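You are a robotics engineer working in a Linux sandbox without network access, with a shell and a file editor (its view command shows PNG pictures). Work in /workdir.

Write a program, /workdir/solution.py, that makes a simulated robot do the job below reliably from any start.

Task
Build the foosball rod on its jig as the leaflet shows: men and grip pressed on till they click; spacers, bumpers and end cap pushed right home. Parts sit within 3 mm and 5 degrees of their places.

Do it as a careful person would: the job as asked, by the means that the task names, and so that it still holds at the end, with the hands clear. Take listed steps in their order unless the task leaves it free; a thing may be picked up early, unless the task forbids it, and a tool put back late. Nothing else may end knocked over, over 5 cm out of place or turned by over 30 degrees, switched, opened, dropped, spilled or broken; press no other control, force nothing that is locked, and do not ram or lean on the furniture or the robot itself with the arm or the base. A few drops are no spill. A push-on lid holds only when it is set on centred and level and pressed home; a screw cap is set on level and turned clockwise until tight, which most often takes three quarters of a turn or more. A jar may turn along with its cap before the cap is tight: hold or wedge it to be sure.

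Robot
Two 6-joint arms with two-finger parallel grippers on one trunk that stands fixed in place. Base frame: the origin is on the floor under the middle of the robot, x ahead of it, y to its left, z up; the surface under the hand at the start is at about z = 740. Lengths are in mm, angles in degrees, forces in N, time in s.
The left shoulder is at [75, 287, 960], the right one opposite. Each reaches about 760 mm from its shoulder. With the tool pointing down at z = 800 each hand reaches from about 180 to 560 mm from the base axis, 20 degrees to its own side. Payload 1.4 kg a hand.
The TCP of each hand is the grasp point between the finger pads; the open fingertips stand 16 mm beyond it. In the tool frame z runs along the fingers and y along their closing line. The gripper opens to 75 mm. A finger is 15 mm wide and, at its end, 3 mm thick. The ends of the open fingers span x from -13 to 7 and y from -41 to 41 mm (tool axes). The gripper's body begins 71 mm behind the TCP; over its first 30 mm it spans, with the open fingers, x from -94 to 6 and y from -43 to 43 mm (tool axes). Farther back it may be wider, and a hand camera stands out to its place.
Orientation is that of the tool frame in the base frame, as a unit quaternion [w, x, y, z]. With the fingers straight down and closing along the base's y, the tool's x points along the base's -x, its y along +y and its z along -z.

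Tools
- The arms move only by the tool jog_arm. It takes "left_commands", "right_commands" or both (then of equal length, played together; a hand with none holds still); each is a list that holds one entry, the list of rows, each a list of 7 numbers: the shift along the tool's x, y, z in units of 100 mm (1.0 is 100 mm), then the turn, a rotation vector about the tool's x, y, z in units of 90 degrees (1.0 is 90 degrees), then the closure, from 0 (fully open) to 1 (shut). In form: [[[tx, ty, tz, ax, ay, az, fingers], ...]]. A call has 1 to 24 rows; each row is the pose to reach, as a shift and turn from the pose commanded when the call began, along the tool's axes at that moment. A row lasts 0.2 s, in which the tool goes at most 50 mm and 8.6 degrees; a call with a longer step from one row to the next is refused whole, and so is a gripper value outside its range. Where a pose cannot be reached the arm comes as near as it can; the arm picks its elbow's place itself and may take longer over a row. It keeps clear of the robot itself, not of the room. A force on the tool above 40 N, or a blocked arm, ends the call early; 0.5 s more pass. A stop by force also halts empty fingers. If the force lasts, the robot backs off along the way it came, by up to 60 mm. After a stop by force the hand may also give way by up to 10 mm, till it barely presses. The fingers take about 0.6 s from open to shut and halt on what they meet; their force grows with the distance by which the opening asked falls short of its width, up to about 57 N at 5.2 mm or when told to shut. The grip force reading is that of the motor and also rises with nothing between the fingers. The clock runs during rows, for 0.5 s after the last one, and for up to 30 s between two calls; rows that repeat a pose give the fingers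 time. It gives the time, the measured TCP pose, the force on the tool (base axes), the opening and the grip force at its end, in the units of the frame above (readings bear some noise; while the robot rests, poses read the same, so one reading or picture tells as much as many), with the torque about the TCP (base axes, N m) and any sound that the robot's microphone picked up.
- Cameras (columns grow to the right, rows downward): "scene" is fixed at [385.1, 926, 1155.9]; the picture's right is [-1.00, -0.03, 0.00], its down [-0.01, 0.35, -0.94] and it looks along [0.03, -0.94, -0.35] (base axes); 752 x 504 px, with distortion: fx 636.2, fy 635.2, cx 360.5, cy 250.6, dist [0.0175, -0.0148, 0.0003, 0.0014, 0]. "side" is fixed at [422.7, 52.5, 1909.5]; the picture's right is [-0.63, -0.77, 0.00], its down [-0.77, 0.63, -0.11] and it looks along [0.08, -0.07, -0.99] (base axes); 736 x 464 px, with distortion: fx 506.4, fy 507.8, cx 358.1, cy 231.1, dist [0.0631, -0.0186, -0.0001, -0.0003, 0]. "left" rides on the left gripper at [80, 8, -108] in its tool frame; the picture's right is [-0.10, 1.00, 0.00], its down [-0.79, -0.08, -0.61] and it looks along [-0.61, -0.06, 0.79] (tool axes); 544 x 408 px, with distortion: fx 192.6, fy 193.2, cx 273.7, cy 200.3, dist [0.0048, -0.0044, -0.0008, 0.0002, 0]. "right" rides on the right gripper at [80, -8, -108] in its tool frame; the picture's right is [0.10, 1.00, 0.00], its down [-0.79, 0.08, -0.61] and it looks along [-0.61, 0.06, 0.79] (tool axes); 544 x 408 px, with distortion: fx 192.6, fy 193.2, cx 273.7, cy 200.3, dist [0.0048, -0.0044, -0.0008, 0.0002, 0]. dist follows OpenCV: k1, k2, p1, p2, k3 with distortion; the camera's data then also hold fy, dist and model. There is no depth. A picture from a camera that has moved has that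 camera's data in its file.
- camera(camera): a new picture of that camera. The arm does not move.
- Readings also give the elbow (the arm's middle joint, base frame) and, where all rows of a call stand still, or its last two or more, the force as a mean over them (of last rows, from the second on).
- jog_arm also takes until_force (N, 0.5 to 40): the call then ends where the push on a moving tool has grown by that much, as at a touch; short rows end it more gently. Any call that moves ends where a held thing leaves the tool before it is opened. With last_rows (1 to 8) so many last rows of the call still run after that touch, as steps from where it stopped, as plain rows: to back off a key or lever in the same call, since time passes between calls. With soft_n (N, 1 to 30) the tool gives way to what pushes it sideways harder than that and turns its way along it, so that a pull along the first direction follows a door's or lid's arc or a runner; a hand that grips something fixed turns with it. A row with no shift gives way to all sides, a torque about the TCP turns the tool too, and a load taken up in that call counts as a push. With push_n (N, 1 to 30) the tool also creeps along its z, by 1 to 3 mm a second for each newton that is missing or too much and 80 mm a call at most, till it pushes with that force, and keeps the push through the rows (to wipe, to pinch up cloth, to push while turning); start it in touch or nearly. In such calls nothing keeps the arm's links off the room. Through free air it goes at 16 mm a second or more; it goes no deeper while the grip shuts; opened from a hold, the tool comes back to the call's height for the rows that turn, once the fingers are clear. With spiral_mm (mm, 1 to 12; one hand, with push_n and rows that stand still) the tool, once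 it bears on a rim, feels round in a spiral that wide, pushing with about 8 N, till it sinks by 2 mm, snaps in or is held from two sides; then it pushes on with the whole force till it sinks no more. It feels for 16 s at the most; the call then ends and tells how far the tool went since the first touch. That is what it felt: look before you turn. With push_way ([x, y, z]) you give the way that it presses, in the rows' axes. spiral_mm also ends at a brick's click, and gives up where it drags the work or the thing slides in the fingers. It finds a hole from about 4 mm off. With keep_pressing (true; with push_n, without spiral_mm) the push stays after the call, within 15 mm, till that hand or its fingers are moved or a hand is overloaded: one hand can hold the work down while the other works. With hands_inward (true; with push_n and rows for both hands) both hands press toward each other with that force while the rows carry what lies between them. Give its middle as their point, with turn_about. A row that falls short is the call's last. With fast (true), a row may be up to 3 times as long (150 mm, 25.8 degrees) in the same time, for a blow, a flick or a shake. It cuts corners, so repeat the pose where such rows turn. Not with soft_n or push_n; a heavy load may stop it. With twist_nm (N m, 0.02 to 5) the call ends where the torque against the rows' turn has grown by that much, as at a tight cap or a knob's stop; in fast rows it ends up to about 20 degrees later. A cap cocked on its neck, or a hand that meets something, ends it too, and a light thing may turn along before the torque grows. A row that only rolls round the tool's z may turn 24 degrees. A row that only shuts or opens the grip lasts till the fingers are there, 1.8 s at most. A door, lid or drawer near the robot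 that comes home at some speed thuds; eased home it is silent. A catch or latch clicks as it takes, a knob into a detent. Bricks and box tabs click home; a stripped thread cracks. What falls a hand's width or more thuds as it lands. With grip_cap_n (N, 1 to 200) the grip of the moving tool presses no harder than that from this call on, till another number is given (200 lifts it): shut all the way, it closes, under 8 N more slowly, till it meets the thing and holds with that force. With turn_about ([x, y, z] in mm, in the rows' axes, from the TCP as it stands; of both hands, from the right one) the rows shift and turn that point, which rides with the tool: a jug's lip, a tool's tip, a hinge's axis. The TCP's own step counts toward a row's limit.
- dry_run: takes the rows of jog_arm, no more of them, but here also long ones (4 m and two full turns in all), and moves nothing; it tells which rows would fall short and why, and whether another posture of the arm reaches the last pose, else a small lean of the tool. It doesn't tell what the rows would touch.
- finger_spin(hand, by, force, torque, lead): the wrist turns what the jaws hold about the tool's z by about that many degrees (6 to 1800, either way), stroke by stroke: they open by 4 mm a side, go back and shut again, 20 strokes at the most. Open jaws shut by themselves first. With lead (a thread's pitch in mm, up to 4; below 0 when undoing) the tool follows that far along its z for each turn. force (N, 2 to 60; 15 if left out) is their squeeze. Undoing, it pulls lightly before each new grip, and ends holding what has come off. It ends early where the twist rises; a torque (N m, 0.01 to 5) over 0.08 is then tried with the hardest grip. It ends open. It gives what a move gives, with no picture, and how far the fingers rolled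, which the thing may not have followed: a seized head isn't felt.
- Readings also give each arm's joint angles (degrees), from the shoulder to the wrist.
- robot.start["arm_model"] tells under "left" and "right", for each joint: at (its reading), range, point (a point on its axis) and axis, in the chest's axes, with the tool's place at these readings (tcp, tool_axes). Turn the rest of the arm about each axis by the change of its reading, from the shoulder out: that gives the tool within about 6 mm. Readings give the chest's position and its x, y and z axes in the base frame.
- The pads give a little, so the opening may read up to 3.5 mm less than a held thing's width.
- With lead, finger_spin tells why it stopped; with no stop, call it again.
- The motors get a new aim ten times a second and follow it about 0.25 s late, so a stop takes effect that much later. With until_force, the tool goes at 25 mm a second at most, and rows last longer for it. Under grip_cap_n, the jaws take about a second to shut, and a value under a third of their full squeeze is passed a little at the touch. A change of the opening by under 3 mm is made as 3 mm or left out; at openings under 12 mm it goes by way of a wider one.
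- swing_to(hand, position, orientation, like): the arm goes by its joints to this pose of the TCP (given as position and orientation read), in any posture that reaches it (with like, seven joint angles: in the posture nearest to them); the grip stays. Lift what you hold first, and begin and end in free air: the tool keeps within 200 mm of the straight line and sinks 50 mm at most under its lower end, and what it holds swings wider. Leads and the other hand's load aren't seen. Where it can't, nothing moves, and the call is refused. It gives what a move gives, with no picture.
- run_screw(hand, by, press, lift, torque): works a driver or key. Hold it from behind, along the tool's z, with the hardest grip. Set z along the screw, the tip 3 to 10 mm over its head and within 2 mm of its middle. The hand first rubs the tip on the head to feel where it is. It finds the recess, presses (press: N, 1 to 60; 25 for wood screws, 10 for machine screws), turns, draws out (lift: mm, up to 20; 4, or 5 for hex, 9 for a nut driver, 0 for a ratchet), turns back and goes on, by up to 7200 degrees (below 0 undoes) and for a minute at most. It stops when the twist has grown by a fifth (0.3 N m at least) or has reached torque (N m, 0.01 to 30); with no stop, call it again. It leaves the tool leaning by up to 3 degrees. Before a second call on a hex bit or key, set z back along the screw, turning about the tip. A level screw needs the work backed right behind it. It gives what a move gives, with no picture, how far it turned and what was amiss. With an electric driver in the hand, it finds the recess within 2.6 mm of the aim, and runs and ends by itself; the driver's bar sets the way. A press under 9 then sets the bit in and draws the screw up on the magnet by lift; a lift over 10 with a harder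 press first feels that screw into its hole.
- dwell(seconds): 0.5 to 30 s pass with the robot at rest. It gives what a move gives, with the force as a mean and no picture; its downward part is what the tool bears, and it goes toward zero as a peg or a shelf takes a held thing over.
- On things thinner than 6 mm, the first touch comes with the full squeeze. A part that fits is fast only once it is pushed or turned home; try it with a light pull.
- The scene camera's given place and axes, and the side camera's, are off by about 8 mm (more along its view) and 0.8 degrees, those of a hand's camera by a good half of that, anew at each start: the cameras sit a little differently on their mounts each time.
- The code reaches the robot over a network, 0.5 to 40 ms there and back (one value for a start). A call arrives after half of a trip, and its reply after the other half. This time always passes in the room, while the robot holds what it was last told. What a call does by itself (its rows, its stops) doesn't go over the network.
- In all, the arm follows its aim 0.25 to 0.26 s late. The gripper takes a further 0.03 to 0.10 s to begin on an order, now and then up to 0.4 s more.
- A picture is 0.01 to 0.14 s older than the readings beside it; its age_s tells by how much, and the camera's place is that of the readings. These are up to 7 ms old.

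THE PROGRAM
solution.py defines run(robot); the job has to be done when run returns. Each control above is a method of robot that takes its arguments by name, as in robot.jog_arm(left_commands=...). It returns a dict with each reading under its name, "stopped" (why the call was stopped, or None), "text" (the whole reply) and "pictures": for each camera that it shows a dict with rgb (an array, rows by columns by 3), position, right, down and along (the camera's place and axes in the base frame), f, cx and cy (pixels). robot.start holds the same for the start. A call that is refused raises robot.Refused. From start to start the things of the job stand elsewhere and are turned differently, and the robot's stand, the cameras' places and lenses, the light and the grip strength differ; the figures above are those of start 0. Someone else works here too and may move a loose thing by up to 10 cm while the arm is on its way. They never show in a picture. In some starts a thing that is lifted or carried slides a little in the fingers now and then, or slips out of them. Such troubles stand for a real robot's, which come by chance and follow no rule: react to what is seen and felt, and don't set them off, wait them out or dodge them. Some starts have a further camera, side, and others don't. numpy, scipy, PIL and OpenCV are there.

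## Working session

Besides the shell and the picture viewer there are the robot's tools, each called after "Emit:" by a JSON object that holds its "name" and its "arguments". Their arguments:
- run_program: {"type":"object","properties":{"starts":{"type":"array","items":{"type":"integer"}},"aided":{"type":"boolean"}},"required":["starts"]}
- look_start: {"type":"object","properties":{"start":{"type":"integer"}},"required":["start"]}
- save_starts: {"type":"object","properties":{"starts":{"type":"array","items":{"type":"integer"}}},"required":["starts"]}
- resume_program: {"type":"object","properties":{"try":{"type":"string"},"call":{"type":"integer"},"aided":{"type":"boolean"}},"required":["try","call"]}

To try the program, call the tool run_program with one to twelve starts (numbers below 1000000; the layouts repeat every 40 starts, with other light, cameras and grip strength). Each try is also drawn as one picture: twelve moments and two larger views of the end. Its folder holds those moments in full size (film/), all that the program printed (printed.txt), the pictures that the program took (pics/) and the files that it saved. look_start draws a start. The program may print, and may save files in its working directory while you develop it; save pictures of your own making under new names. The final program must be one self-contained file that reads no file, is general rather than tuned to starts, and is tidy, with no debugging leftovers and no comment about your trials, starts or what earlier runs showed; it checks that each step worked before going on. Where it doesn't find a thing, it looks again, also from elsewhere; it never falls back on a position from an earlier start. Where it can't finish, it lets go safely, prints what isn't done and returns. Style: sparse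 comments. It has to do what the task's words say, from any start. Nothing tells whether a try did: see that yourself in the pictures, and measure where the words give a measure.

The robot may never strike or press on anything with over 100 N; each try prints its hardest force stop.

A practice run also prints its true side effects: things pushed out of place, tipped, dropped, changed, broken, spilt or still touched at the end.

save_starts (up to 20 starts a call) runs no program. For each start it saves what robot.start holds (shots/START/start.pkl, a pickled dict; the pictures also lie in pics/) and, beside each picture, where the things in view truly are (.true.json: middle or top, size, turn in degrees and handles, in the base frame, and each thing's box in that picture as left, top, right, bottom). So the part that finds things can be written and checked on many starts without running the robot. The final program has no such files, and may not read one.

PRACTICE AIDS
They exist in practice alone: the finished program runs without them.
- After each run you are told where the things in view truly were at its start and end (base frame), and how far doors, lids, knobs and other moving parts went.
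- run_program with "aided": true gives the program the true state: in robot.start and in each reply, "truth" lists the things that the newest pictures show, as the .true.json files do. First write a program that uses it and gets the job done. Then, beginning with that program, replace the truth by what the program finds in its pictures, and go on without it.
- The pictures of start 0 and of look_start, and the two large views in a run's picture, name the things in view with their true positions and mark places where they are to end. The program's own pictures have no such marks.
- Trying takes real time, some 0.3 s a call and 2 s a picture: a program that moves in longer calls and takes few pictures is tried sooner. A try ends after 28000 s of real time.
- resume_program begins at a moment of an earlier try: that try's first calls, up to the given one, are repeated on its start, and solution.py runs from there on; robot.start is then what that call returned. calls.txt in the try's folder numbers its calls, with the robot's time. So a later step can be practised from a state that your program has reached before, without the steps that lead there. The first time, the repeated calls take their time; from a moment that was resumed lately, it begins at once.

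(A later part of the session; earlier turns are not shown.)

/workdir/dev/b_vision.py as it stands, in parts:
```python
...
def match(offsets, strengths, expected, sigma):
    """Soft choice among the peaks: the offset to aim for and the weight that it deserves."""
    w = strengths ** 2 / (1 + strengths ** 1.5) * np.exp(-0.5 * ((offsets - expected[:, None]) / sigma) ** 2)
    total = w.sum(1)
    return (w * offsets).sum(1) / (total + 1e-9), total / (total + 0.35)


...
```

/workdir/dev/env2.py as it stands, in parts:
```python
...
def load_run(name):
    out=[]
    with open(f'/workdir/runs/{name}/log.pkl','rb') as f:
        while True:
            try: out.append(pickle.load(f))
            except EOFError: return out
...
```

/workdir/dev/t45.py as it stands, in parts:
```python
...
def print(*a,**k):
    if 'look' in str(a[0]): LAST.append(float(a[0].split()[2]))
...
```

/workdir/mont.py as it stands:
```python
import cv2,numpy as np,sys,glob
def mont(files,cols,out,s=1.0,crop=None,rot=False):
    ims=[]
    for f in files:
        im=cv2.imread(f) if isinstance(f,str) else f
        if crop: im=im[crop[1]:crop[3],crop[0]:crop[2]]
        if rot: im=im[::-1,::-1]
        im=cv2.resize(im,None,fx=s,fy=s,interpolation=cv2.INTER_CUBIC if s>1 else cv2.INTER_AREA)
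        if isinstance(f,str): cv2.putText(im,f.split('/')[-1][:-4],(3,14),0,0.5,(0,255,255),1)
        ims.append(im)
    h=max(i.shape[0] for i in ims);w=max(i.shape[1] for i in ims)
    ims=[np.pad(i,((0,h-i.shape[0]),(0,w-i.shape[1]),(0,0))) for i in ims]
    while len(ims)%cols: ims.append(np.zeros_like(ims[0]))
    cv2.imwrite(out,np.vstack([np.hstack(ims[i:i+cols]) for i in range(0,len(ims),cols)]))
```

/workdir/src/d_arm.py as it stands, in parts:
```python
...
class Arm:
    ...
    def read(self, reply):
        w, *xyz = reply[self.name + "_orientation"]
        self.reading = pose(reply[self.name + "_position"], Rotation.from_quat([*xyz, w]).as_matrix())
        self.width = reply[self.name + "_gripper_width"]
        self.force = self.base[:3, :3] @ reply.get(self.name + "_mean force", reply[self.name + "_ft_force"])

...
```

View /workdir/v/a.png

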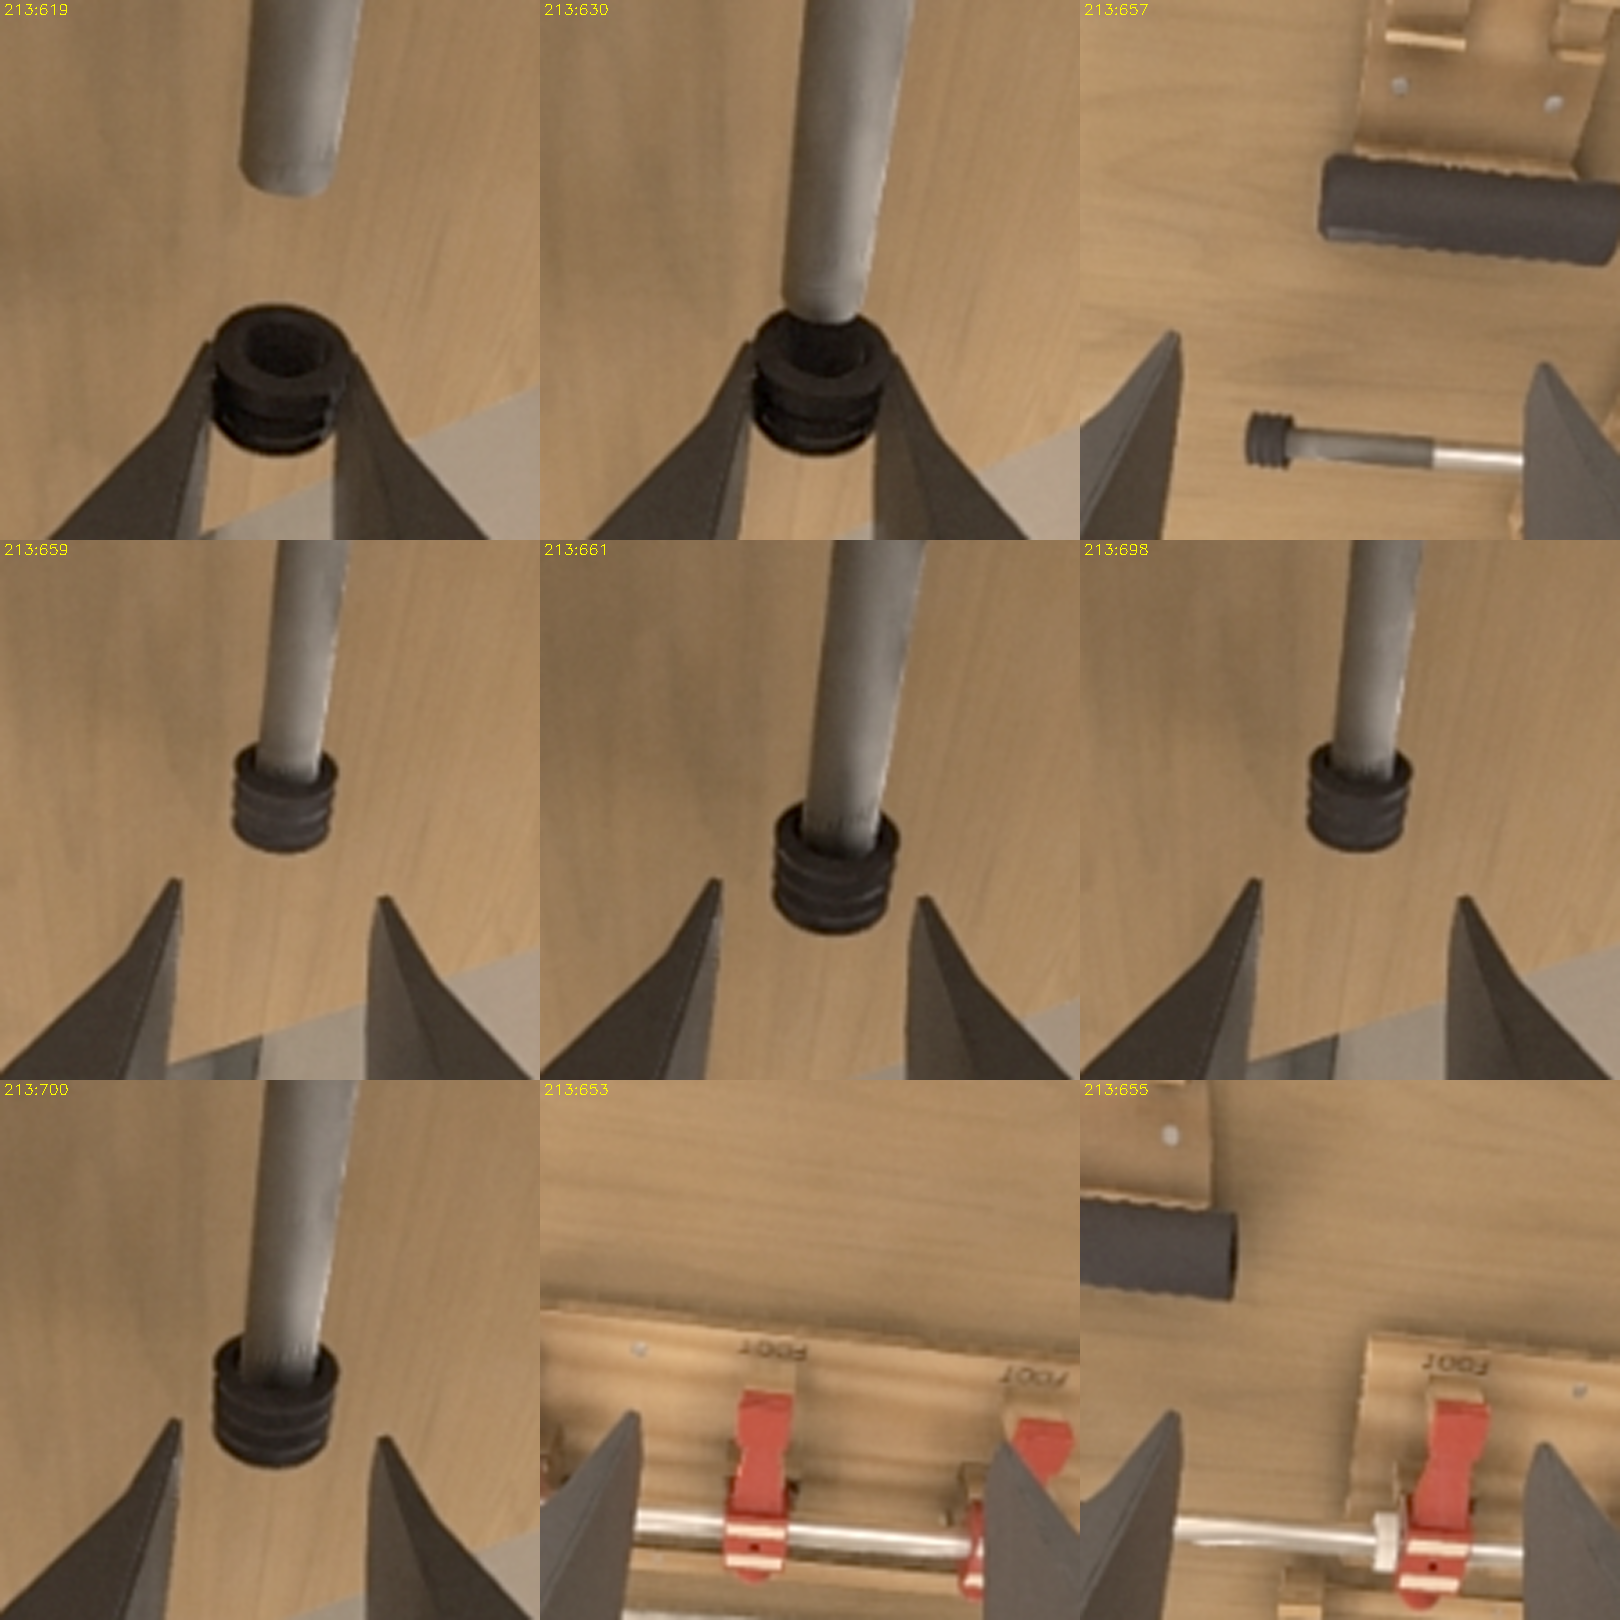

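```bash
cd /workdir; python3 - <<'EOF'
exec(open('/workdir/dev/env2.py').read())
log=load_run('038_start213')
for k in (633,636,637,638,639):
    n,kw,r=log[k]
    print(k,np.array(kw['right_commands'][0]).round(3)[[0,-1]],len(kw['right_commands'][0])); print('\n'.join(l for l in r['text'].splitlines() if 'left' not in l and 'chest' not in l))
EOF
grep -h -A5 "^RESULT" runs/03[5-8]_start*/log.txt | head -0
python3 - <<'EOF'
import glob,re
# bumper drives: sequence of (push,left) for the first strokes
for f in sorted(glob.glob('/workdir/runs/03[5-8]_start*/log.txt')):
    L=open(f).read().splitlines(); cur=None; out=[]
    for l in L:
        m=re.match(r'(spacer|bumper|cap|grip) at .* (left|right) grasp',l)
        if m: cur=[m.group(1),m.group(2),[]]; out.append(cur)
        elif l.startswith('    drive') and cur:
            p=l.split(); cur[2].append((float(p[1]),float(p[3])))
        elif l.startswith('    gripped') and cur and cur[2]: cur[2].append('G')
    for k,a,seq in out:
        if k=='bumper' and seq:
            s=''
            for e in seq:
                if e=='G': s+=' |G|'
                elif e[1]>140: s+=f' {e[0]:.0f}:{e[1]:.0f}'
            print(f.split('/')[-2][:3],f.split('/')[-2][9:],a[0],s[:150])
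EOF
```

```text
633 [[-0.24  0.04 -0.04 -0.01 -0.07  0.    1.  ]
 [-0.18  0.04 -0.03 -0.01 -0.07  0.    1.  ]] 4
time: 888.8
right_position: [589.0, -499.1, 804.4]
right_orientation: [0.218, 0.671, 0.673, 0.224]
right_ft_force: [-1.1, -0.5, 0.3]
right_mean force: [0.05, -1.64, -0.01]
right_torque: [0.02, 0.01, -0.02]
right_gripper_width: 26.6
right_gripper_force: 14.1
right_joint angles: [-29.6, 53.4, 0.0, 78.1, 16.0, 72.5, 65.3]
right_elbow: [262.1, -414.1, 1117.1]
right joints allow a turn about the tool's z of: [50.0, -190.0]
636 [[ 0.23 -0.03  0.04  0.01  0.04 -0.    1.  ]
 [ 0.23 -0.03  0.02  0.01  0.04 -0.    1.  ]] 6
time: 894.0
right_position: [588.0, -493.0, 803.2]
right_orientation: [0.215, 0.668, 0.674, 0.23]
right_ft_force: [-0.3, -8.3, 0.6]
right_torque: [-0.16, -0.01, -0.13]
right_gripper_width: 26.6
right_gripper_force: 16.9
right_joint angles: [-29.3, 53.1, 0.0, 79.1, 15.4, 71.8, 65.5]
right_elbow: [262.0, -413.0, 1119.1]
right joints allow a turn about the tool's z of: [50.0, -190.0]
637 [[-0.29  0.04 -0.06 -0.01 -0.05  0.    1.  ]
 [-0.58  0.09 -0.12 -0.03 -0.1   0.    1.  ]] 3
time: 895.2
right_position: [589.2, -497.8, 804.0]
right_orientation: [0.218, 0.663, 0.679, 0.229]
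right_ft_force: [-0.5, -1.9, -0.2]
right_torque: [-0.13, -0.02, -0.06]
right_gripper_width: 26.6
right_gripper_force: 17.0
right_joint angles: [-29.7, 53.7, 0.0, 77.8, 16.0, 71.6, 64.4]
right_elbow: [262.2, -414.9, 1116.1]
right joints allow a turn about the tool's z of: [50.0, -190.0]
638 [[-0.2   0.02 -0.03 -0.01 -0.03  0.    1.  ]
 [-0.6   0.02 -0.07 -0.01 -0.03 -0.    1.  ]] 9
time: 897.5
right_position: [587.6, -510.1, 804.2]
right_orientation: [0.171, 0.651, 0.69, 0.265]
right_ft_force: [-0.8, 4.7, 0.1]
right_torque: [-0.04, 0.04, -0.01]
right_gripper_width: 26.6
right_gripper_force: 17.3
right_joint angles: [-32.5, 59.8, 0.0, 65.9, 27.1, 64.4, 60.4]
right_elbow: [268.9, -432.8, 1093.0]
right joints allow a turn about the tool's z of: [50.0, -180.0]
035 160 l  0:183 3:182 6:180 9:179 |G| 0:172 0:148
035 160 r  0:169 0:147
035 161 l  0:181 3:180 6:180 9:177 |G| 0:166 0:143
035 161 r  0:182 3:181 6:179 9:179 |G| 0:168 0:147
035 162 l  0:166 0:143 |G|
035 162 r  0:170 0:153
035 163 l  0:176 3:172 6:167 4:155 |G|
035 163 r  0:174 0:151
035 164 l  0:179 3:178 6:177 1:143
035 164 r  0:179 3:178 6:176 9:174 |G| 0:164 0:141
035 165 l  0:183 3:182 6:182 9:180 |G| 0:184 3:180 1:177 4:175 7:173 9:170 |G| 0:163
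035 165 r  0:181 3:180 6:178 9:176 |G| 0:164 0:143
035 166 l  0:166 0:148
035 166 r  0:182 3:180 6:178 9:169 6:145
035 167 l  0:176 3:174 6:172 9:166 7:152
035 167 r  0:162 0:143
035 168 l  0:170 0:153
035 168 r  0:171 0:154
035 170 l  0:178 0:164
035 170 r  0:181 3:179 6:178 9:177 |G| 0:171 0:152
035 171 l  0:165 0:146
035 171 r  0:168 0:149
036 173 l  0:169 0:147
036 173 r  0:173 3:168 2:155
036 174 l  0:178 3:176 6:175 9:172 |G| 0:161
036 174 r  0:178 3:175 6:174 9:171 |G| 0:164 0:141
036 175 l  0:175 3:174 6:170 9:166
036 175 r  0:177 3:176 6:174 9:171 |G| 0:162
036 176 l  0:178 3:177 6:172 5:147
036 176 r  0:180 3:179 6:178 9:175 |G| 0:168 0:145
036 177 l  0:177 3:176 6:174 9:173 |G| 0:172 3:146
036 177 r  0:173 3:169 2:155
036 180 l  0:174 3:172 6:170
036 180 r  0:181 3:180 6:179 9:177 |G| 0:171 0:148
036 181 l  0:178 3:176 6:175 9:168 7:143
036 181 r  0:175 1:157
036 182 l  0:174 3:171 6:165 4:149
036 182 r  |G| 0:164 0:141
036 183 l  0:175 3:174 6:171 9:164 6:146
036 183 r  0:172 0:152
036 184 l  0:169 0:148
036 184 r  0:178 3:176 6:172 9:165 7:148
038 185 l  0:165 0:144
038 185 r  0:168 0:148
038 186 l  0:169 0:149
038 186 r  0:180 3:178 6:178 9:178 |G| 0:166 0:141
038 187 l  0:175 3:172 6:168 5:154
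038 187 r  0:179 3:178 6:175 9:173 |G| 0:163
038 188 l  0:168 0:146 |G|
038 188 r  0:165 1:144
038 189 l  0:174 3:171 6:165 4:149
038 189 r  0:173 3:170 6:163 5:148
038 190 l  0:174 0:152
038 190 r  0:168 0:149
038 191 l  0:170 1:154
038 191 r  0:185 3:183 6:183 9:181 |G| 0:181 3:178 6:174 9:172 |G| 0:161
038 192 l  0:175 3:173 6:169 9:161 6:144
038 193 l  0:174 3:172 6:166 4:149
038 193 r  0:178 3:176 6:174 9:172 |G| 0:163
038 212 l  0:168 0:147
038 212 r  0:178 3:176 6:176 9:173 |G| 0:164 0:141
038 213 l  0:178 3:176 6:174 9:169 8:153
038 213 r  0:186 3:186 6:184 9:183 |G| 0:189 3:186 6:184 9:184 |G| 0:188 3:185 6:184 9:183 |G| 0:188 3:185 6:183 9:182 |G| 0:189 3:186 6:185 9:183 |G| 0:188 3:1
038 219 l  0:170 0:153
038 219 r  0:176 3:172 6:169 9:160 7:140Traceback (most recent call last):
  File "<stdin>", line 5, in <module>
KeyError: 'right_commands'
```

```bash
cd /workdir; ls runs | grep -v "^0[0-9][0-9]_start" | head; for d in $(ls runs | cut -c1-3 | sort -u | tail -22); do n=$(ls -d runs/${d}_* | wc -l); f=$(ls -d runs/${d}_* | head -1); echo $d $n $f $(stat -c %y $f/solution.py | cut -c12-19) $(stat -c %y $f/calls.txt | cut -c12-19) $(wc -l < $f/calls.txt) $(head -c 40 $f/log.txt | head -1); done; cat dev/z_dev.py; sed -n 1,75p src/a_base.py
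```

```text
017 1 runs/017_start24 13:43:09 00:00:00 987
018 8 runs/018_start19 14:08:38 00:00:00 25 jig [670. -34. 754.]
019 1 runs/019_start24 14:19:31 00:00:00 839 travel [-0.6 -1.1 -0. -0.5 0.2 -0.
020 12 runs/020_start0 14:41:14 00:00:00 614 jig [597. -48. 745.]
021 1 runs/021_start3 15:51:54 00:00:00 90 jig [634. -19. 736.]
022 6 runs/022_start17 16:02:25 00:00:00 115 jig [637. -59. 751.]
023 12 runs/023_start1 16:29:40 00:00:00 1002 jig [541. 120. 728.]
024 1 runs/024_start11 17:50:50 00:00:00 963 bumper at [-185. -420. 29.] [-0. 1.
025 1 runs/025_start11 18:43:32 00:00:00 749 bumper at [-185. -420. 29.] [-0. 1.
026 12 runs/026_start1 19:00:11 00:00:00 647 jig [541. 120. 728.]
027 12 runs/027_start38 20:30:32 00:00:00 770 jig [589. -28. 734.]
028 1 runs/028_start57 21:34:24 00:00:00 623 == checkpoint 564 resumed
029 1 runs/029_start57 22:14:48 00:00:00 620 == checkpoint 597 resumed
030 1 runs/030_start73 22:20:59 00:00:00 840 == checkpoint 813 resumed
031 1 runs/031_start53 23:11:22 00:00:00 1481 == checkpoint 462 resumed
032 12 runs/032_start102 00:32:48 00:00:00 188 jig [589. 122. 753.]
033 2 runs/033_start0 01:37:59 00:00:00 704 == end 0 t=0 cpu=5
034 12 runs/034_start128 01:51:19 00:00:00 683 jig [533. 123. 738.]
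035 12 runs/035_start160 03:10:43 00:00:00 921 jig [595. -34. 743.]
036 12 runs/036_start172 04:09:39 00:00:00 1001 jig [541. -78. 747.]
037 1 runs/037_start18
038 12 runs/038_start185 06:17:16 00:00:00 695 jig [519. 19. 725.]


# ---- dev only: recorder and checkpoints
import pickle as _pk, time as _time, os as _os, traceback as _tb
np.set_printoptions(precision=2, suppress=True, linewidth=200)
_print = print
_LOG = None
def print(*a, **k):
    global _LOG
    if _LOG is None: _LOG = open('log.txt', 'w')
    _print(*a, **k, file=_LOG, flush=True)
    if a and str(a[0]).startswith(('Trouble', 'Stopped', 'Not done', '== end', 'Traceback')): _print(*[str(x)[-300:] for x in a])
class Recorder:
    def __init__(self, robot):
        self._r, self.start, self.n, self.t = robot, robot.start, 0, 0
        self.Refused = robot.Refused
        self.f = open('log.pkl', 'wb'); _pk.dump(('start', {}, dict(robot.start)), self.f)
    def __getattr__(self, name):
        if name.startswith('_'): raise AttributeError(name)
        def call(**kw):
            self.n += 1
            r = getattr(self._r, name)(**kw)
            _pk.dump((name, kw, dict(r)), self.f); self.f.flush()
            self.t = r.get('time', self.t)
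            for line in r['text'].split('\n'):
                if 'heard' in line: print('    HEARD', self.n, line[:120])
            if name == 'camera': print(f'    [pic {self.n}]', end='')
            return r
        return call
REC = None
class _P(_pk.Pickler):
    def persistent_id(self, o):
        if isinstance(o, Recorder): return 'robot'
        if isinstance(o, Shape): return ([k for k in SHAPES if SHAPES[k] is o] + ['rod'])[0]
        if isinstance(o, type) and o.__name__ in ('Job', 'Arm', 'Thing', 'View'): return 'C' + o.__name__
class _U(_pk.Unpickler):
    def persistent_load(self, k):
        return REC if k == 'robot' else globals()[k[1:]] if k[0] == 'C' else SHAPES[k]
def checkpoint(job, _=None):
    if REC is None: return
    print(f'== checkpoint {REC.n} t={REC.t} cpu={_time.process_time():.0f}')
    with open(f'cp{REC.n}.pkl', 'wb') as f: _P(f).dump(job)
def restore(path):
    job = _U(open(path, 'rb')).load()
    for a in job.arms:
        if not hasattr(a, 'span'): a.span = 0
    if not hasattr(job, 'checked'): job.checked = False
    return job
_run = run
def run(robot):
    global REC
    REC = Recorder(robot)
    try:
        (globals().get('experiment') or _run)(REC)
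    except Exception:
        print(_tb.format_exc()[-1500:])
    print(f'== end {REC.n} t={REC.t} cpu={_time.process_time():.0f}')
def true_of(arm, word, near=None):
    if 'truth' not in REC.start and not AIDED: return ''
    r = REC.camera(camera=arm.name)
    things = r.get('truth') or []
    if isinstance(things, dict): things = things.get('things', [])
    J = JIG_AT if JIG_AT is not None else place(inv(arm.base))
    return [(np.array(t['centre']) - J, t['tilt']) for t in things if word in t['name'] and (near is None or norm(np.array(t['centre']) - J - near) < 90)]
AIDED, JIG_AT = False, None
"""Builds the foosball rod on its jig with two soft arms, guided by edge fits of known shapes."""
import functools
import itertools

import cv2
import numpy as np
from scipy import ndimage
from scipy.linalg import block_diag
from scipy.optimize import linear_sum_assignment
from scipy.spatial import ConvexHull
from scipy.spatial.transform import Rotation

EX, EY, EZ = np.eye(3)
ORIGIN = np.zeros(3)
SIDE = {"left": 1, "right": -1}
norm = np.linalg.norm


class Trouble(Exception):
    """A step did not go as it should."""


# ---------------------------------------------------------------- poses (mm, degrees; also in stacks)

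def turn(vector):
    vector = np.radians(np.asarray(vector, float))
    return Rotation.from_rotvec(vector.reshape(-1, 3)).as_matrix().reshape(vector.shape + (3,))


def rotvec(R):
    return np.degrees(Rotation.from_matrix(R[..., :3, :3].reshape(-1, 3, 3)).as_rotvec()).reshape(R.shape[:-2] + (3,))


def pose(p=ORIGIN, R=np.eye(3)):
    p = np.asarray(p, float)
    M = np.zeros(np.broadcast_shapes(p.shape[:-1], R.shape[:-2]) + (4, 4))
    M[..., :3, :3], M[..., :3, 3], M[..., 3, 3] = R[..., :3, :3], p, 1
    return M


def spin(axis, angle):
    return pose(R=turn(np.multiply.outer(angle, axis)))


def rx(angle):
    return spin(EX, angle)


def ry(angle):
    return spin(EY, angle)


def rz(angle):
    return spin(EZ, angle)


def place(M):
    return M[..., :3, 3]


def inv(M):
    R = np.swapaxes(M[..., :3, :3], -1, -2)
    return pose(-(R @ M[..., :3, 3:])[..., 0], R)


def carry(M, points):
    points = np.asarray(points, float)
    return points @ np.swapaxes(M[..., :3, :3], -1, -2) + (place(M) if points.ndim == 1 else place(M)[..., None, :])


def shifted(M, d):
    return pose(place(M) + d, M)


def twist(x, centre):head: cannot open 'runs/017_start24/log.txt' for reading: No such file or directory
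stat: cannot statx 'runs/037_start18/solution.py': No such file or directory
stat: cannot statx 'runs/037_start18/calls.txt': No such file or directory
bash: runs/037_start18/calls.txt: No such file or directory
head: cannot open 'runs/037_start18/log.txt' for reading: No such file or directory
```

```bash
cd /workdir; awk '/checkpoint 913/,/end 1012/' runs/038_start213/log.txt | grep -v "look left\|^    travel" | cut -c1-170 | tail -70; python3 - <<'EOF'
exec(open('/workdir/dev/env2.py').read())
log=load_run('038_start213')
for k in range(950,1012):
    n,kw,r=log[k]
    if n=='jog_arm' and 'right_commands' in kw and r['right_position'][2]<830: print(k,r['right_position'],r['right_orientation'],r['right_gripper_width'],r['right_ft_force'],r['stopped'])
EOF
```

```text
== checkpoint 913 t=1321.4 cpu=109
    [pic 925]    look right 0.58 817 [ 0.2  0.6 -0.3 -0.   0.1  0. ] sd [0.16 0.13 0.17]
    rod 0.49 1475 [-0.5 -0.5 -0.6  0.   0.5  0.2] pins 0 0 0.00 at [-0.5 -0.5 -0.1  0.   0.5  0.2]
    [pic 934]    look right 0.57 900 [-0.2  0.1 -0.1 -0.1 -0.1  0.1] sd [0.4  0.4  0.31]
    [pic 936]    look right 0.54 900 [ 0.1 -0.3  0.2  0.1  0.  -0. ] sd [0.45 0.36 0.44]
    [pic 938]    look right 0.54 900 [ 0.2 -0.3  0.2  0.1 -0.  -0.1] sd [0.46 0.4  0.62]
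   gone bumper [  -4. -474.   45.] 0.02
    [pic 940]    look right 0.52 900 [ 0.9  1.3 -0.2  0.   0.2  0.2] sd [0.22 0.15 0.25]
    [pic 942]    look right 0.51 900 [ 0.4 -0.7 -0.   0.   0.1  0.1] sd [0.36 0.32 0.32]
   threaded bumper -1 442.0 -0.40 fit 0.05 -6.4
   tube [   4. -448.   12.] bumper [   4. -448.    8.] [-0.03  0.01 -1.  ] area 558 fit 0.75 134
    [pic 944]    look right 0.52 881 [ 0.4 -0.1 -0.6 -0.   0.2  0. ] sd [0.22 0.42 0.26]
    [pic 946]    look right 0.51 900 [0.6 1.  0.4 0.  0.1 0.1] sd [0.41 0.38 0.41]
    [pic 948]    look right 0.53 231 [ 1.4  1.6 -0.6 -0.1  0.2 -0.1] sd [0.22 0.5  0.33]
   tube [   0. -448.   12.] bumper [   6. -448.    8.] [-0.01 -0.   -1.  ] area 499 fit 0.68 210
missing []
shove bumper at [   6. -448.   10.] [  19. -448.    0.] [-1.  0.  0.] 50 right [-75.   0.   0.   0.   0.   0.] 3.0
    [pic 951]    look right 0.56 193 [ 0.1 -1.2 -1.   0.1  0.2 -0.2] sd [0.19 0.38 0.6 ]
    settle 0 [[-0.2, -0.4, -1.2]]
    [pic 962]    look right 0.58 900 [ 0.2 -0.  -0.3  0.  -0.   0. ] sd [0.4  0.4  0.31]
    [pic 964]    look right 0.54 900 [ 0.1 -1.  -0.4  0.1  0.  -0.1] sd [0.45 0.36 0.44]
    [pic 966]    look right 0.53 900 [ 0.1  0.3 -0.2  0.1  0.  -0. ] sd [0.46 0.4  0.62]
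    [pic 968]    look right 0.54 900 [ 0.1  1.4 -0.4  0.  -0.   0.1] sd [0.19 0.15 0.22]
    [pic 970]    look right 0.50 900 [-0.3 -0.6 -0.3  0.1 -0.  -0.1] sd [0.35 0.31 0.32]
   threaded bumper -1 444.0 -0.35 fit 0.03 -1.1
   tube [   4. -448.   12.] bumper [   5. -448.    8.] [-0.03 -0.02 -1.  ] area 569 fit 0.73 138
    [pic 972]    look right 0.50 887 [ 0.8  1.2 -0.7  0.   0.2  0.1] sd [0.23 0.44 0.27]
    [pic 974]    look right 0.52 900 [ 0.4  1.1  0.   0.1 -0.   0.1] sd [0.4  0.38 0.39]
    [pic 976]    look right 0.52 224 [-0.2 -0.4 -1.3  0.  -0.  -0.2] sd [0.23 0.52 0.34]
   tube [   0. -448.   12.] bumper [   6. -448.    9.] [-0.01  0.01 -1.  ] area 484 fit 0.69 200
missing []
== checkpoint 976 t=1433.6 cpu=119
shove bumper at [   6. -448.   10.] [  18. -455.    0.] [-0.9  0.5  0. ] 50 right [-65.  38.   0.   0.   0.   0.] 2.8
    [pic 979]    look right 0.56 884 [-0.4 -1.  -0.5 -0.1  0.1  0. ] sd [0.44 0.56 0.23]
    settle 0 [[0.6, -0.2, -0.0]]
    [pic 990]    look right 0.56 900 [ 0.3 -0.  -0.1 -0.  -0.  -0. ] sd [0.4  0.4  0.32]
    [pic 992]    look right 0.54 900 [-0.2 -0.7 -0.1  0.1  0.  -0.1] sd [0.45 0.35 0.45]
    [pic 994]    look right 0.54 900 [ 0.   0.3  0.1  0.  -0.   0.1] sd [0.45 0.39 0.61]
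    [pic 996]    look right 0.52 900 [-0.   1.3 -0.1  0.  -0.  -0. ] sd [0.22 0.15 0.25]
    [pic 998]    look right 0.48 900 [-0.7 -1.  -0.4  0.1 -0.1 -0.1] sd [0.39 0.36 0.35]
   threaded bumper -1 444.0 -0.34 fit 0.04 -1.2
   tube [   4. -448.   12.] bumper [   4. -448.    9.] [ 0.02 -0.05 -1.  ] area 554 fit 0.73 145
    [pic 1000]    look right 0.48 900 [-0.8 -0.7 -0.  -0.   0.1 -0.1] sd [0.26 0.38 0.27]
    [pic 1002]    look right 0.51 900 [ 0.4  1.4  0.1  0.1 -0.   0.1] sd [0.41 0.39 0.39]
    [pic 1004]    look right 0.51 227 [ 0.1  0.2 -1.2 -0.   0.  -0.1] sd [0.22 0.52 0.34]
   tube [   0. -448.   12.] bumper [   6. -448.    9.] [-0.02 -0.01 -1.  ] area 466 fit 0.70 191
missing []
== checkpoint 1012 t=1499.7 cpu=124
Not done: the right bumper, the left end cap, the right grip, the last check
== end 1012 t=1499.7 cpu=124
950 [635.7, -481.5, 792.9] [0.126, -0.695, 0.698, -0.118] 0.0 [-0.8, -1.1, 0.2] None
952 [634.3, -484.9, 763.9] [0.126, -0.693, 0.7, -0.118] 0.0 [-0.2, -0.6, 1.0] None
953 [605.8, -485.6, 792.5] [-0.179, 0.693, -0.672, 0.189] 0.0 [8.5, 0.0, 0.1] None
954 [614.5, -484.7, 825.6] [-0.18, 0.694, -0.671, 0.189] 0.0 [1.1, -0.8, -0.4] None
971 [571.2, -508.6, 814.7] [0.364, -0.375, 0.839, 0.152] 74.7 [-0.3, -0.4, 1.0] None
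975 [599.3, -456.0, 818.3] [0.256, 0.615, 0.723, -0.184] 74.7 [0.4, -0.6, 0.2] None
978 [622.0, -508.1, 794.9] [0.406, -0.238, 0.876, 0.11] 0.0 [-1.0, 0.2, -0.1] None
980 [622.4, -510.8, 767.7] [0.407, -0.242, 0.875, 0.106] 0.0 [0.8, 0.6, -0.1] None
981 [587.5, -508.2, 790.5] [0.449, -0.258, 0.855, 0.022] 0.0 [6.8, -5.2, 0.5] None
982 [594.6, -514.8, 825.1] [0.449, -0.256, 0.856, 0.021] 0.0 [1.5, -0.2, -1.0] None
999 [568.4, -508.3, 818.2] [0.367, -0.377, 0.837, 0.153] 74.7 [0.9, 0.0, 0.4] None
1003 [599.9, -455.3, 816.3] [0.253, 0.615, 0.723, -0.185] 74.7 [-0.7, -0.1, 0.4] None
1008 [600.8, -456.5, 816.5] [0.254, 0.616, 0.722, -0.185] 74.7 [0.5, -0.4, -0.1] None
1009 [600.8, -456.5, 816.5] [0.254, 0.616, 0.722, -0.185] 74.7 [-0.7, -0.3, 0.5] None
```

```bash
cd /workdir; cat src/e_plan.py; sed -n 75,110p src/a_base.py
```

```text
# ---------------------------------------------------------------- room for the hand

PIVOT = np.array([0, 0, 9.0])  # where the pads bear on a held thing


def skin(corners, step):
    """Points on the faces of an axis-parallel box."""
    low, high = corners.min(0), corners.max(0)
    points = grid(*(np.linspace(a, b, int((b - a) / step) + 2) for a, b in zip(low, high)))
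    return points[((points == low) | (points == high)).any(1)]


def finger_points(width):
    z, share, s, outer = grid((16, 13, 9, 4, -2, -9, -17, -27, -37, -47, -58), np.linspace(0, 1, 7), (-1, 1), (0, 1)).T
    back, thick = -6.2 - 1.19 * (16 - z), 1.7 + 0.275 * (16 - z)
    return np.c_[7 + share * (back - 7), s * (width / 2 + outer * thick), z]


def body_points(width):
    wide = max(43, width / 2 + 27)
    return np.r_[skin(box(-94, 7, -wide, wide, -101, -62), 22), skin(box(68, 94, -20, 20, -122, -95), 14),
                 skin(box(-80, -8, -35, 35, -200, -120), 45)]


class Relief:
    """The heights of the table and what stands on it, on a millimetre grid, with the leaflet as a slope behind the jig."""

    CORNER = np.array([-400, -760])

    def __init__(self, bodies):
        self.top, self.maps = np.zeros((1520, 760), np.float32), {}
        self.top[:, :TABLE_EDGE - 3 - self.CORNER[0]] = -200
        for p in sorted((carry(M, p) for shape, M in bodies for p in shape.parts), key=lambda p: p[:, 2].max()):
            outline = cv2.convexHull(np.round((p[:, :2] - self.CORNER) * 8).astype(np.int32))
            cv2.fillConvexPoly(self.top, outline, float(p[:, 2].max()), shift=3)
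        behind = self.top[360:-360, 145 - self.CORNER[0]:]
        behind[:] = np.maximum(behind, np.minimum(np.arange(behind.shape[1]) * 2.2, 330))

    def clearance(self, points, margin):
        """How far the lowest of the points is over whatever lies within margin mm of it."""
        if margin not in self.maps:
            form = cv2.MORPH_ELLIPSE if margin < 5 else cv2.MORPH_RECT
            self.maps[margin] = cv2.dilate(self.top, cv2.getStructuringElement(form, (2 * margin + 1,) * 2))
        x, y = (np.clip(points[..., k] - self.CORNER[k] + 0.5, 0, self.top.shape[1 - k] - 1).astype(np.int32) for k in (0, 1))
        return (points[..., 2] - self.maps[margin][y, x]).min(-1)

    def crowding(self, tools, width):
        """A cost that grows as the hand at each pose nears other things and is infinite where it would hit them."""
        fingers, body = carry(tools, finger_points(width)), carry(tools, body_points(width))
        return (np.where((self.clearance(fingers, 0) < -0.5) | (self.clearance(body, 8) < 4), np.inf, 0)
                + 0.8 * (self.clearance(fingers, 2) < -0.5) + 0.2 * (self.clearance(fingers, 4) < -0.5))


def tool_at(tip, lean, yaw=0, tilt=0):
    """Tool poses with the middle of the fingertips at tip, leaning away from the camera, tilted sideways and turned."""
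    return pose(tip, rz(yaw) @ rx(tilt) @ ry(-np.asarray(lean, float)) @ DOWN) @ pose([-0.4, 0, -16])


def upward(tool):
    """The steepest way that keeps the jaws on either side of what is between them."""
    return unit(EZ - tool[:3, 1] * tool[2, 1])


def access(arm, tools, relief, openings):
    """The cost of bringing the open hand down to each pose."""
    cost = np.where(place(tools @ arm.mount)[..., 2] > 0, arm.strain(tools), np.inf)
    good = np.isfinite(cost)
    if good.any():
        cost[good] += arm.strain(shifted(tools[good], EZ * 40))
    openings = np.broadcast_to(openings, cost.shape)
    for opening in np.unique(openings):
        good = np.isfinite(cost) & (openings == opening)
        if good.any():
            cost[good] += relief.crowding(tools[good], opening)
    return cost


def bycatch(tools, openings, thing):
    """A cost that grows with how far the jaws, as they shut at each pose, would overlap that other thing."""
    x, y, z = np.moveaxis(carry(inv(tools) @ thing.pose, thing.shape.points[::9]), -1, 0)
    overlap = np.min([x - np.interp(-z, -SECTIONS[:, 0], SECTIONS[:, 1]), 7 - x, 16 - z], 0)
    swept = np.abs(np.abs(y) + 4 - openings[:, None] / 2) < 4
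    return np.clip((overlap + 1) * swept, 0, 6).max(1)


class Grasps:
    """Ways to take a thing: tool poses in its frame, costs, openings, and which of them suit its fitting."""

    def __init__(self, *families):
        columns = zip(*([tools, *np.broadcast_arrays(*rest, tools[:, 0, 0])[:3]] for tools, *rest in families))
        self.tools, self.costs, self.openings, self.final = map(np.concatenate, columns)


def shell_grasps(kind):
    """Best across the torso with the camera over the foot, clear of walls and rod; else askew, by legs or foot, or from another side."""
    floor = MIDDLES[kind][2] - 7
    lean = np.array([0, 6, 12, 20, 28, 35, 41, 46, 50, 54, 58])
    x = -1 + 0 * lean if kind == "plain" else np.interp(lean, (0, 35, 50), (-18, -11.5, -10.5))
    tips = np.c_[x, 0 * x, floor + (1.5 if kind == "plain" else 2.5) + 6.6 * sin(lean)]
    families = [(tool_at(tips, lean), np.abs(lean - 20) / 100 + extra, opening, True) for opening, extra in ((44, 0), (37, 0.5))]
    for roll, x, width, extra in ((0, -4, 30, 0.1), (0, -36, 20, 0.8), (0, -66, 22, 1.6), (180, -4, 30, 0.6), (180, 8, 30, 0.6),
                                  (180, -66, 22, 1), (90, -4, 14, 0.6), (-90, -4, 14, 0.6)):
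        for skew in (0, 20, 35, 50):
            lean, yaw, way = grid((-35, -20, -10, 0, 12, 25, 36, 45, 50), (0, 180), {-skew, skew}).T
            tips = np.c_[x + 0 * lean, 0 * lean, floor + 1.5 + 6.6 * np.abs(sin(lean))]
            opening = min(75, round((width + 16 * sin(skew)) / cos(skew) + 11))
            tools = twist(np.r_[ORIGIN, roll * EX], MIDDLES[kind]) @ tool_at(tips, lean, yaw + way)
            families.append((tools, np.abs(lean - 10) / 100 + extra + skew / 15, opening, False))
    return Grasps(*families)


def tube_grasps(kind):
    """Across the sides, at a slant to the axis that is small for fitting; else, for a ring, by its faces."""
    shape, ways = SHAPES[kind], []
    for slant, lead, cost in ((10, 0.4, 0), (0, 0.4, 0.1), (20, 0.4, 0.1), (-15, 0.4, 1), (30, 0.4, 1), (40, 0.2, 1.2), (50, 0.2, 1.5),
                              (40, 0.7, 1.6), (50, 0.7, 1.9), (70, 0.2, 3), (90, 0.2, 3), (70, 0.9, 3.3), (90, 0.9, 3.3)):
        tip = pose([-7 * cos(slant), 0, shape.half * (1 - lead) - 6.6 * cos(slant)], ry(slant - 90))
        ways.append((tip, cost, 2 * shape.radius, slant <= 50))
        ways.append((rx(180) @ tip, cost + 0.5 * (not shape.bore), 2 * shape.radius, slant <= (50 if shape.bore else 10)))
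    if shape.bore:
        ways += [(rx(flip) @ pose([short, 0, 0], ry(-90) @ rz(90)), cost, 2 * shape.half, False)
                 for flip in (0, 180) for short, cost in ((-2, 3), (3, 3.7))]
    return Grasps(*((rz(np.arange(0, 360, 15)) @ tip @ pose([-0.4, 0, -16]), cost + tight, round(width + room), suits)
                    for tip, cost, width, suits in ways for room, tight in ((14, 0), (7, 0.5))))


def pushed(M, middle, point, way, length):
    """The poses, 5 mm apart, of a thing on the table that is pushed at a point and turns on its friction."""
    poses = []
    for k in range(length // 5):
        lever = np.cross(EZ, point + 5 * k * way - middle)
        spin = 5 * lever @ way / (30 ** 2 + lever @ lever)
        shift = 5 * way - spin * lever
        M, middle = twist(np.r_[shift, np.degrees(spin) * EZ], middle) @ M, middle + shift
        poses.append(M)
    return np.array(poses)


def as_gripped(kind, M):
    """How a thing at M in the tool's frame lies once the jaws have squared it; a tube's mouth leads and its x points to the hand."""
    if kind in MIDDLES:
        across = M[:3, 1 + np.abs(M[1, 1:3]).argmax()]
        axis = np.cross(across, EY * np.sign(across[1]))
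        M = twist(np.r_[ORIGIN, unit(axis) * np.degrees(np.arcsin(norm(axis)))], PIVOT) @ M
        return shifted(M, -EY * carry(M, MIDDLES[kind])[1])
    axis = M[:3, 2]
    if abs(axis[1]) > 0.7:
        return pose(place(M) * [1, 0, 1], np.c_[-EZ, -EX, EY])
    axis = unit(axis * [1, 0, 1])
    if SHAPES[kind].bore and axis[0] + 0.3 * axis[2] < 0:
        axis = -axis
    y = EY if axis[0] + 0.3 * axis[2] > 0 else -EY
    return pose(place(M) * [1, 0, 1], np.c_[np.cross(y, axis), y, axis])


def on_rod(s, y, roll):
    """Poses of a tube on that side of the rod, its z inward and its x leaning from upright toward the robot."""
    return pose(np.multiply.outer(y, s * EY) + AXIS * EZ, ry(-np.asarray(roll, float)) @ pose(R=np.c_[EZ, -s * EX, -s * EY]))


GRASPS = {kind: tube_grasps(kind) if kind in TUBES else shell_grasps(kind) for kind in SHAPES if kind != "rod"}
BARE = Relief([])


def hand_points(arm):
    """Points on the hand and what it holds, in the tool's frame."""
    points = [finger_points(max(arm.width, arm.opening))[::3], body_points(75)]
    return np.vstack(points + ([carry(arm.in_hand, arm.held.shape.hull)] if arm.held else []))


def route(arm, M, relief):
    """Poses that lead up, across and down to M, high enough to pass over everything."""
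    here, points = arm.goal, hand_points(arm)
    # Round things bounce and roll away if they fall, so they are carried low and slowly.
    pace, room = (22, 13) if arm.held and arm.held.kind in TUBES else (40, 22)
    qa, qb = arm.solve(here)[0], arm.solve(M)[0]
    count = int(max(norm(place(M) - place(here)), np.abs(qb - qa).max() * 5.7) / pace) + 2
    share = (0.5 - 0.5 * cos(np.arange(count + 1) * 180 / count)) * 0.4 + np.linspace(0, 0.6, count + 1)
    path = pose(place(here) + np.outer(share, place(M) - place(here)), arm.model(qa + np.outer(share, qb - qa), arm.errors))
    lack = room - relief.clearance(carry(path, points), 16)
    if lack.max() > 0:
        path[:, 2, 3] = np.maximum(path[:, 2, 3], (path[:, 2, 3] + lack)[lack > 0].max())
    up, down = (int(d / 22 + 0.8) for d in (path[0, 2, 3] - here[2, 3], path[-1, 2, 3] - M[2, 3]))
    return [*(between(here, path[0], up) if up else []), *path, *([path[-1], *between(path[-1], M, down)] if down else []), M, M]


def viewpoint(arm, point, distance, relief, yaws=(0, -30, 30)):
    """A tool pose whose camera sees the point from as steeply above as the arm allows."""
    lean, yaw, far = grid(np.arange(-15, 46, 7.5), yaws, (1, 1.2)).T
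    R = rz(yaw) @ ry(-lean) @ DOWN
    sight = R[:, :3, :3] @ arm.mount[:3, :3] @ unit(np.array([0, -0.33, 1]))
    tools = pose(point - sight * (distance * far)[:, None] - R[:, :3, :3] @ place(arm.mount), R)
    cost = arm.strain(tools) + np.abs(lean) / 40 + np.abs(yaw - yaws[0]) / 150 + (far - 1) * 3
    cost[relief.clearance(carry(tools, hand_points(arm)), 16) < 15] = np.inf
    return tools[cost.argmin()] if np.isfinite(cost.min()) else None
def twist(x, centre):
    """The motion that shifts by x[:3] and turns by x[3:] about centre."""
    R = turn(x[..., 3:6])
    return pose(centre + x[..., :3] - R @ centre, R)


def gap(A, B):
    """Shift and turn, in world axes, that take pose B to pose A."""
    return np.concatenate([place(A) - place(B), rotvec(A @ inv(B))], -1)


def nudged(M, x):
    x = np.asarray(x, float)
    return pose(place(M) + x[..., :3], turn(x[..., 3:]) @ M[..., :3, :3])


def unit(v):
    return v / np.maximum(norm(v, axis=-1, keepdims=True), 1e-9)


def angle(x, y):
    return np.degrees(np.arctan2(y, x))


def wrap(a):
    return (a + 180) % 360 - 180


def cos(a):
    return np.cos(np.radians(a))


def sin(a):
    return np.sin(np.radians(a))
```

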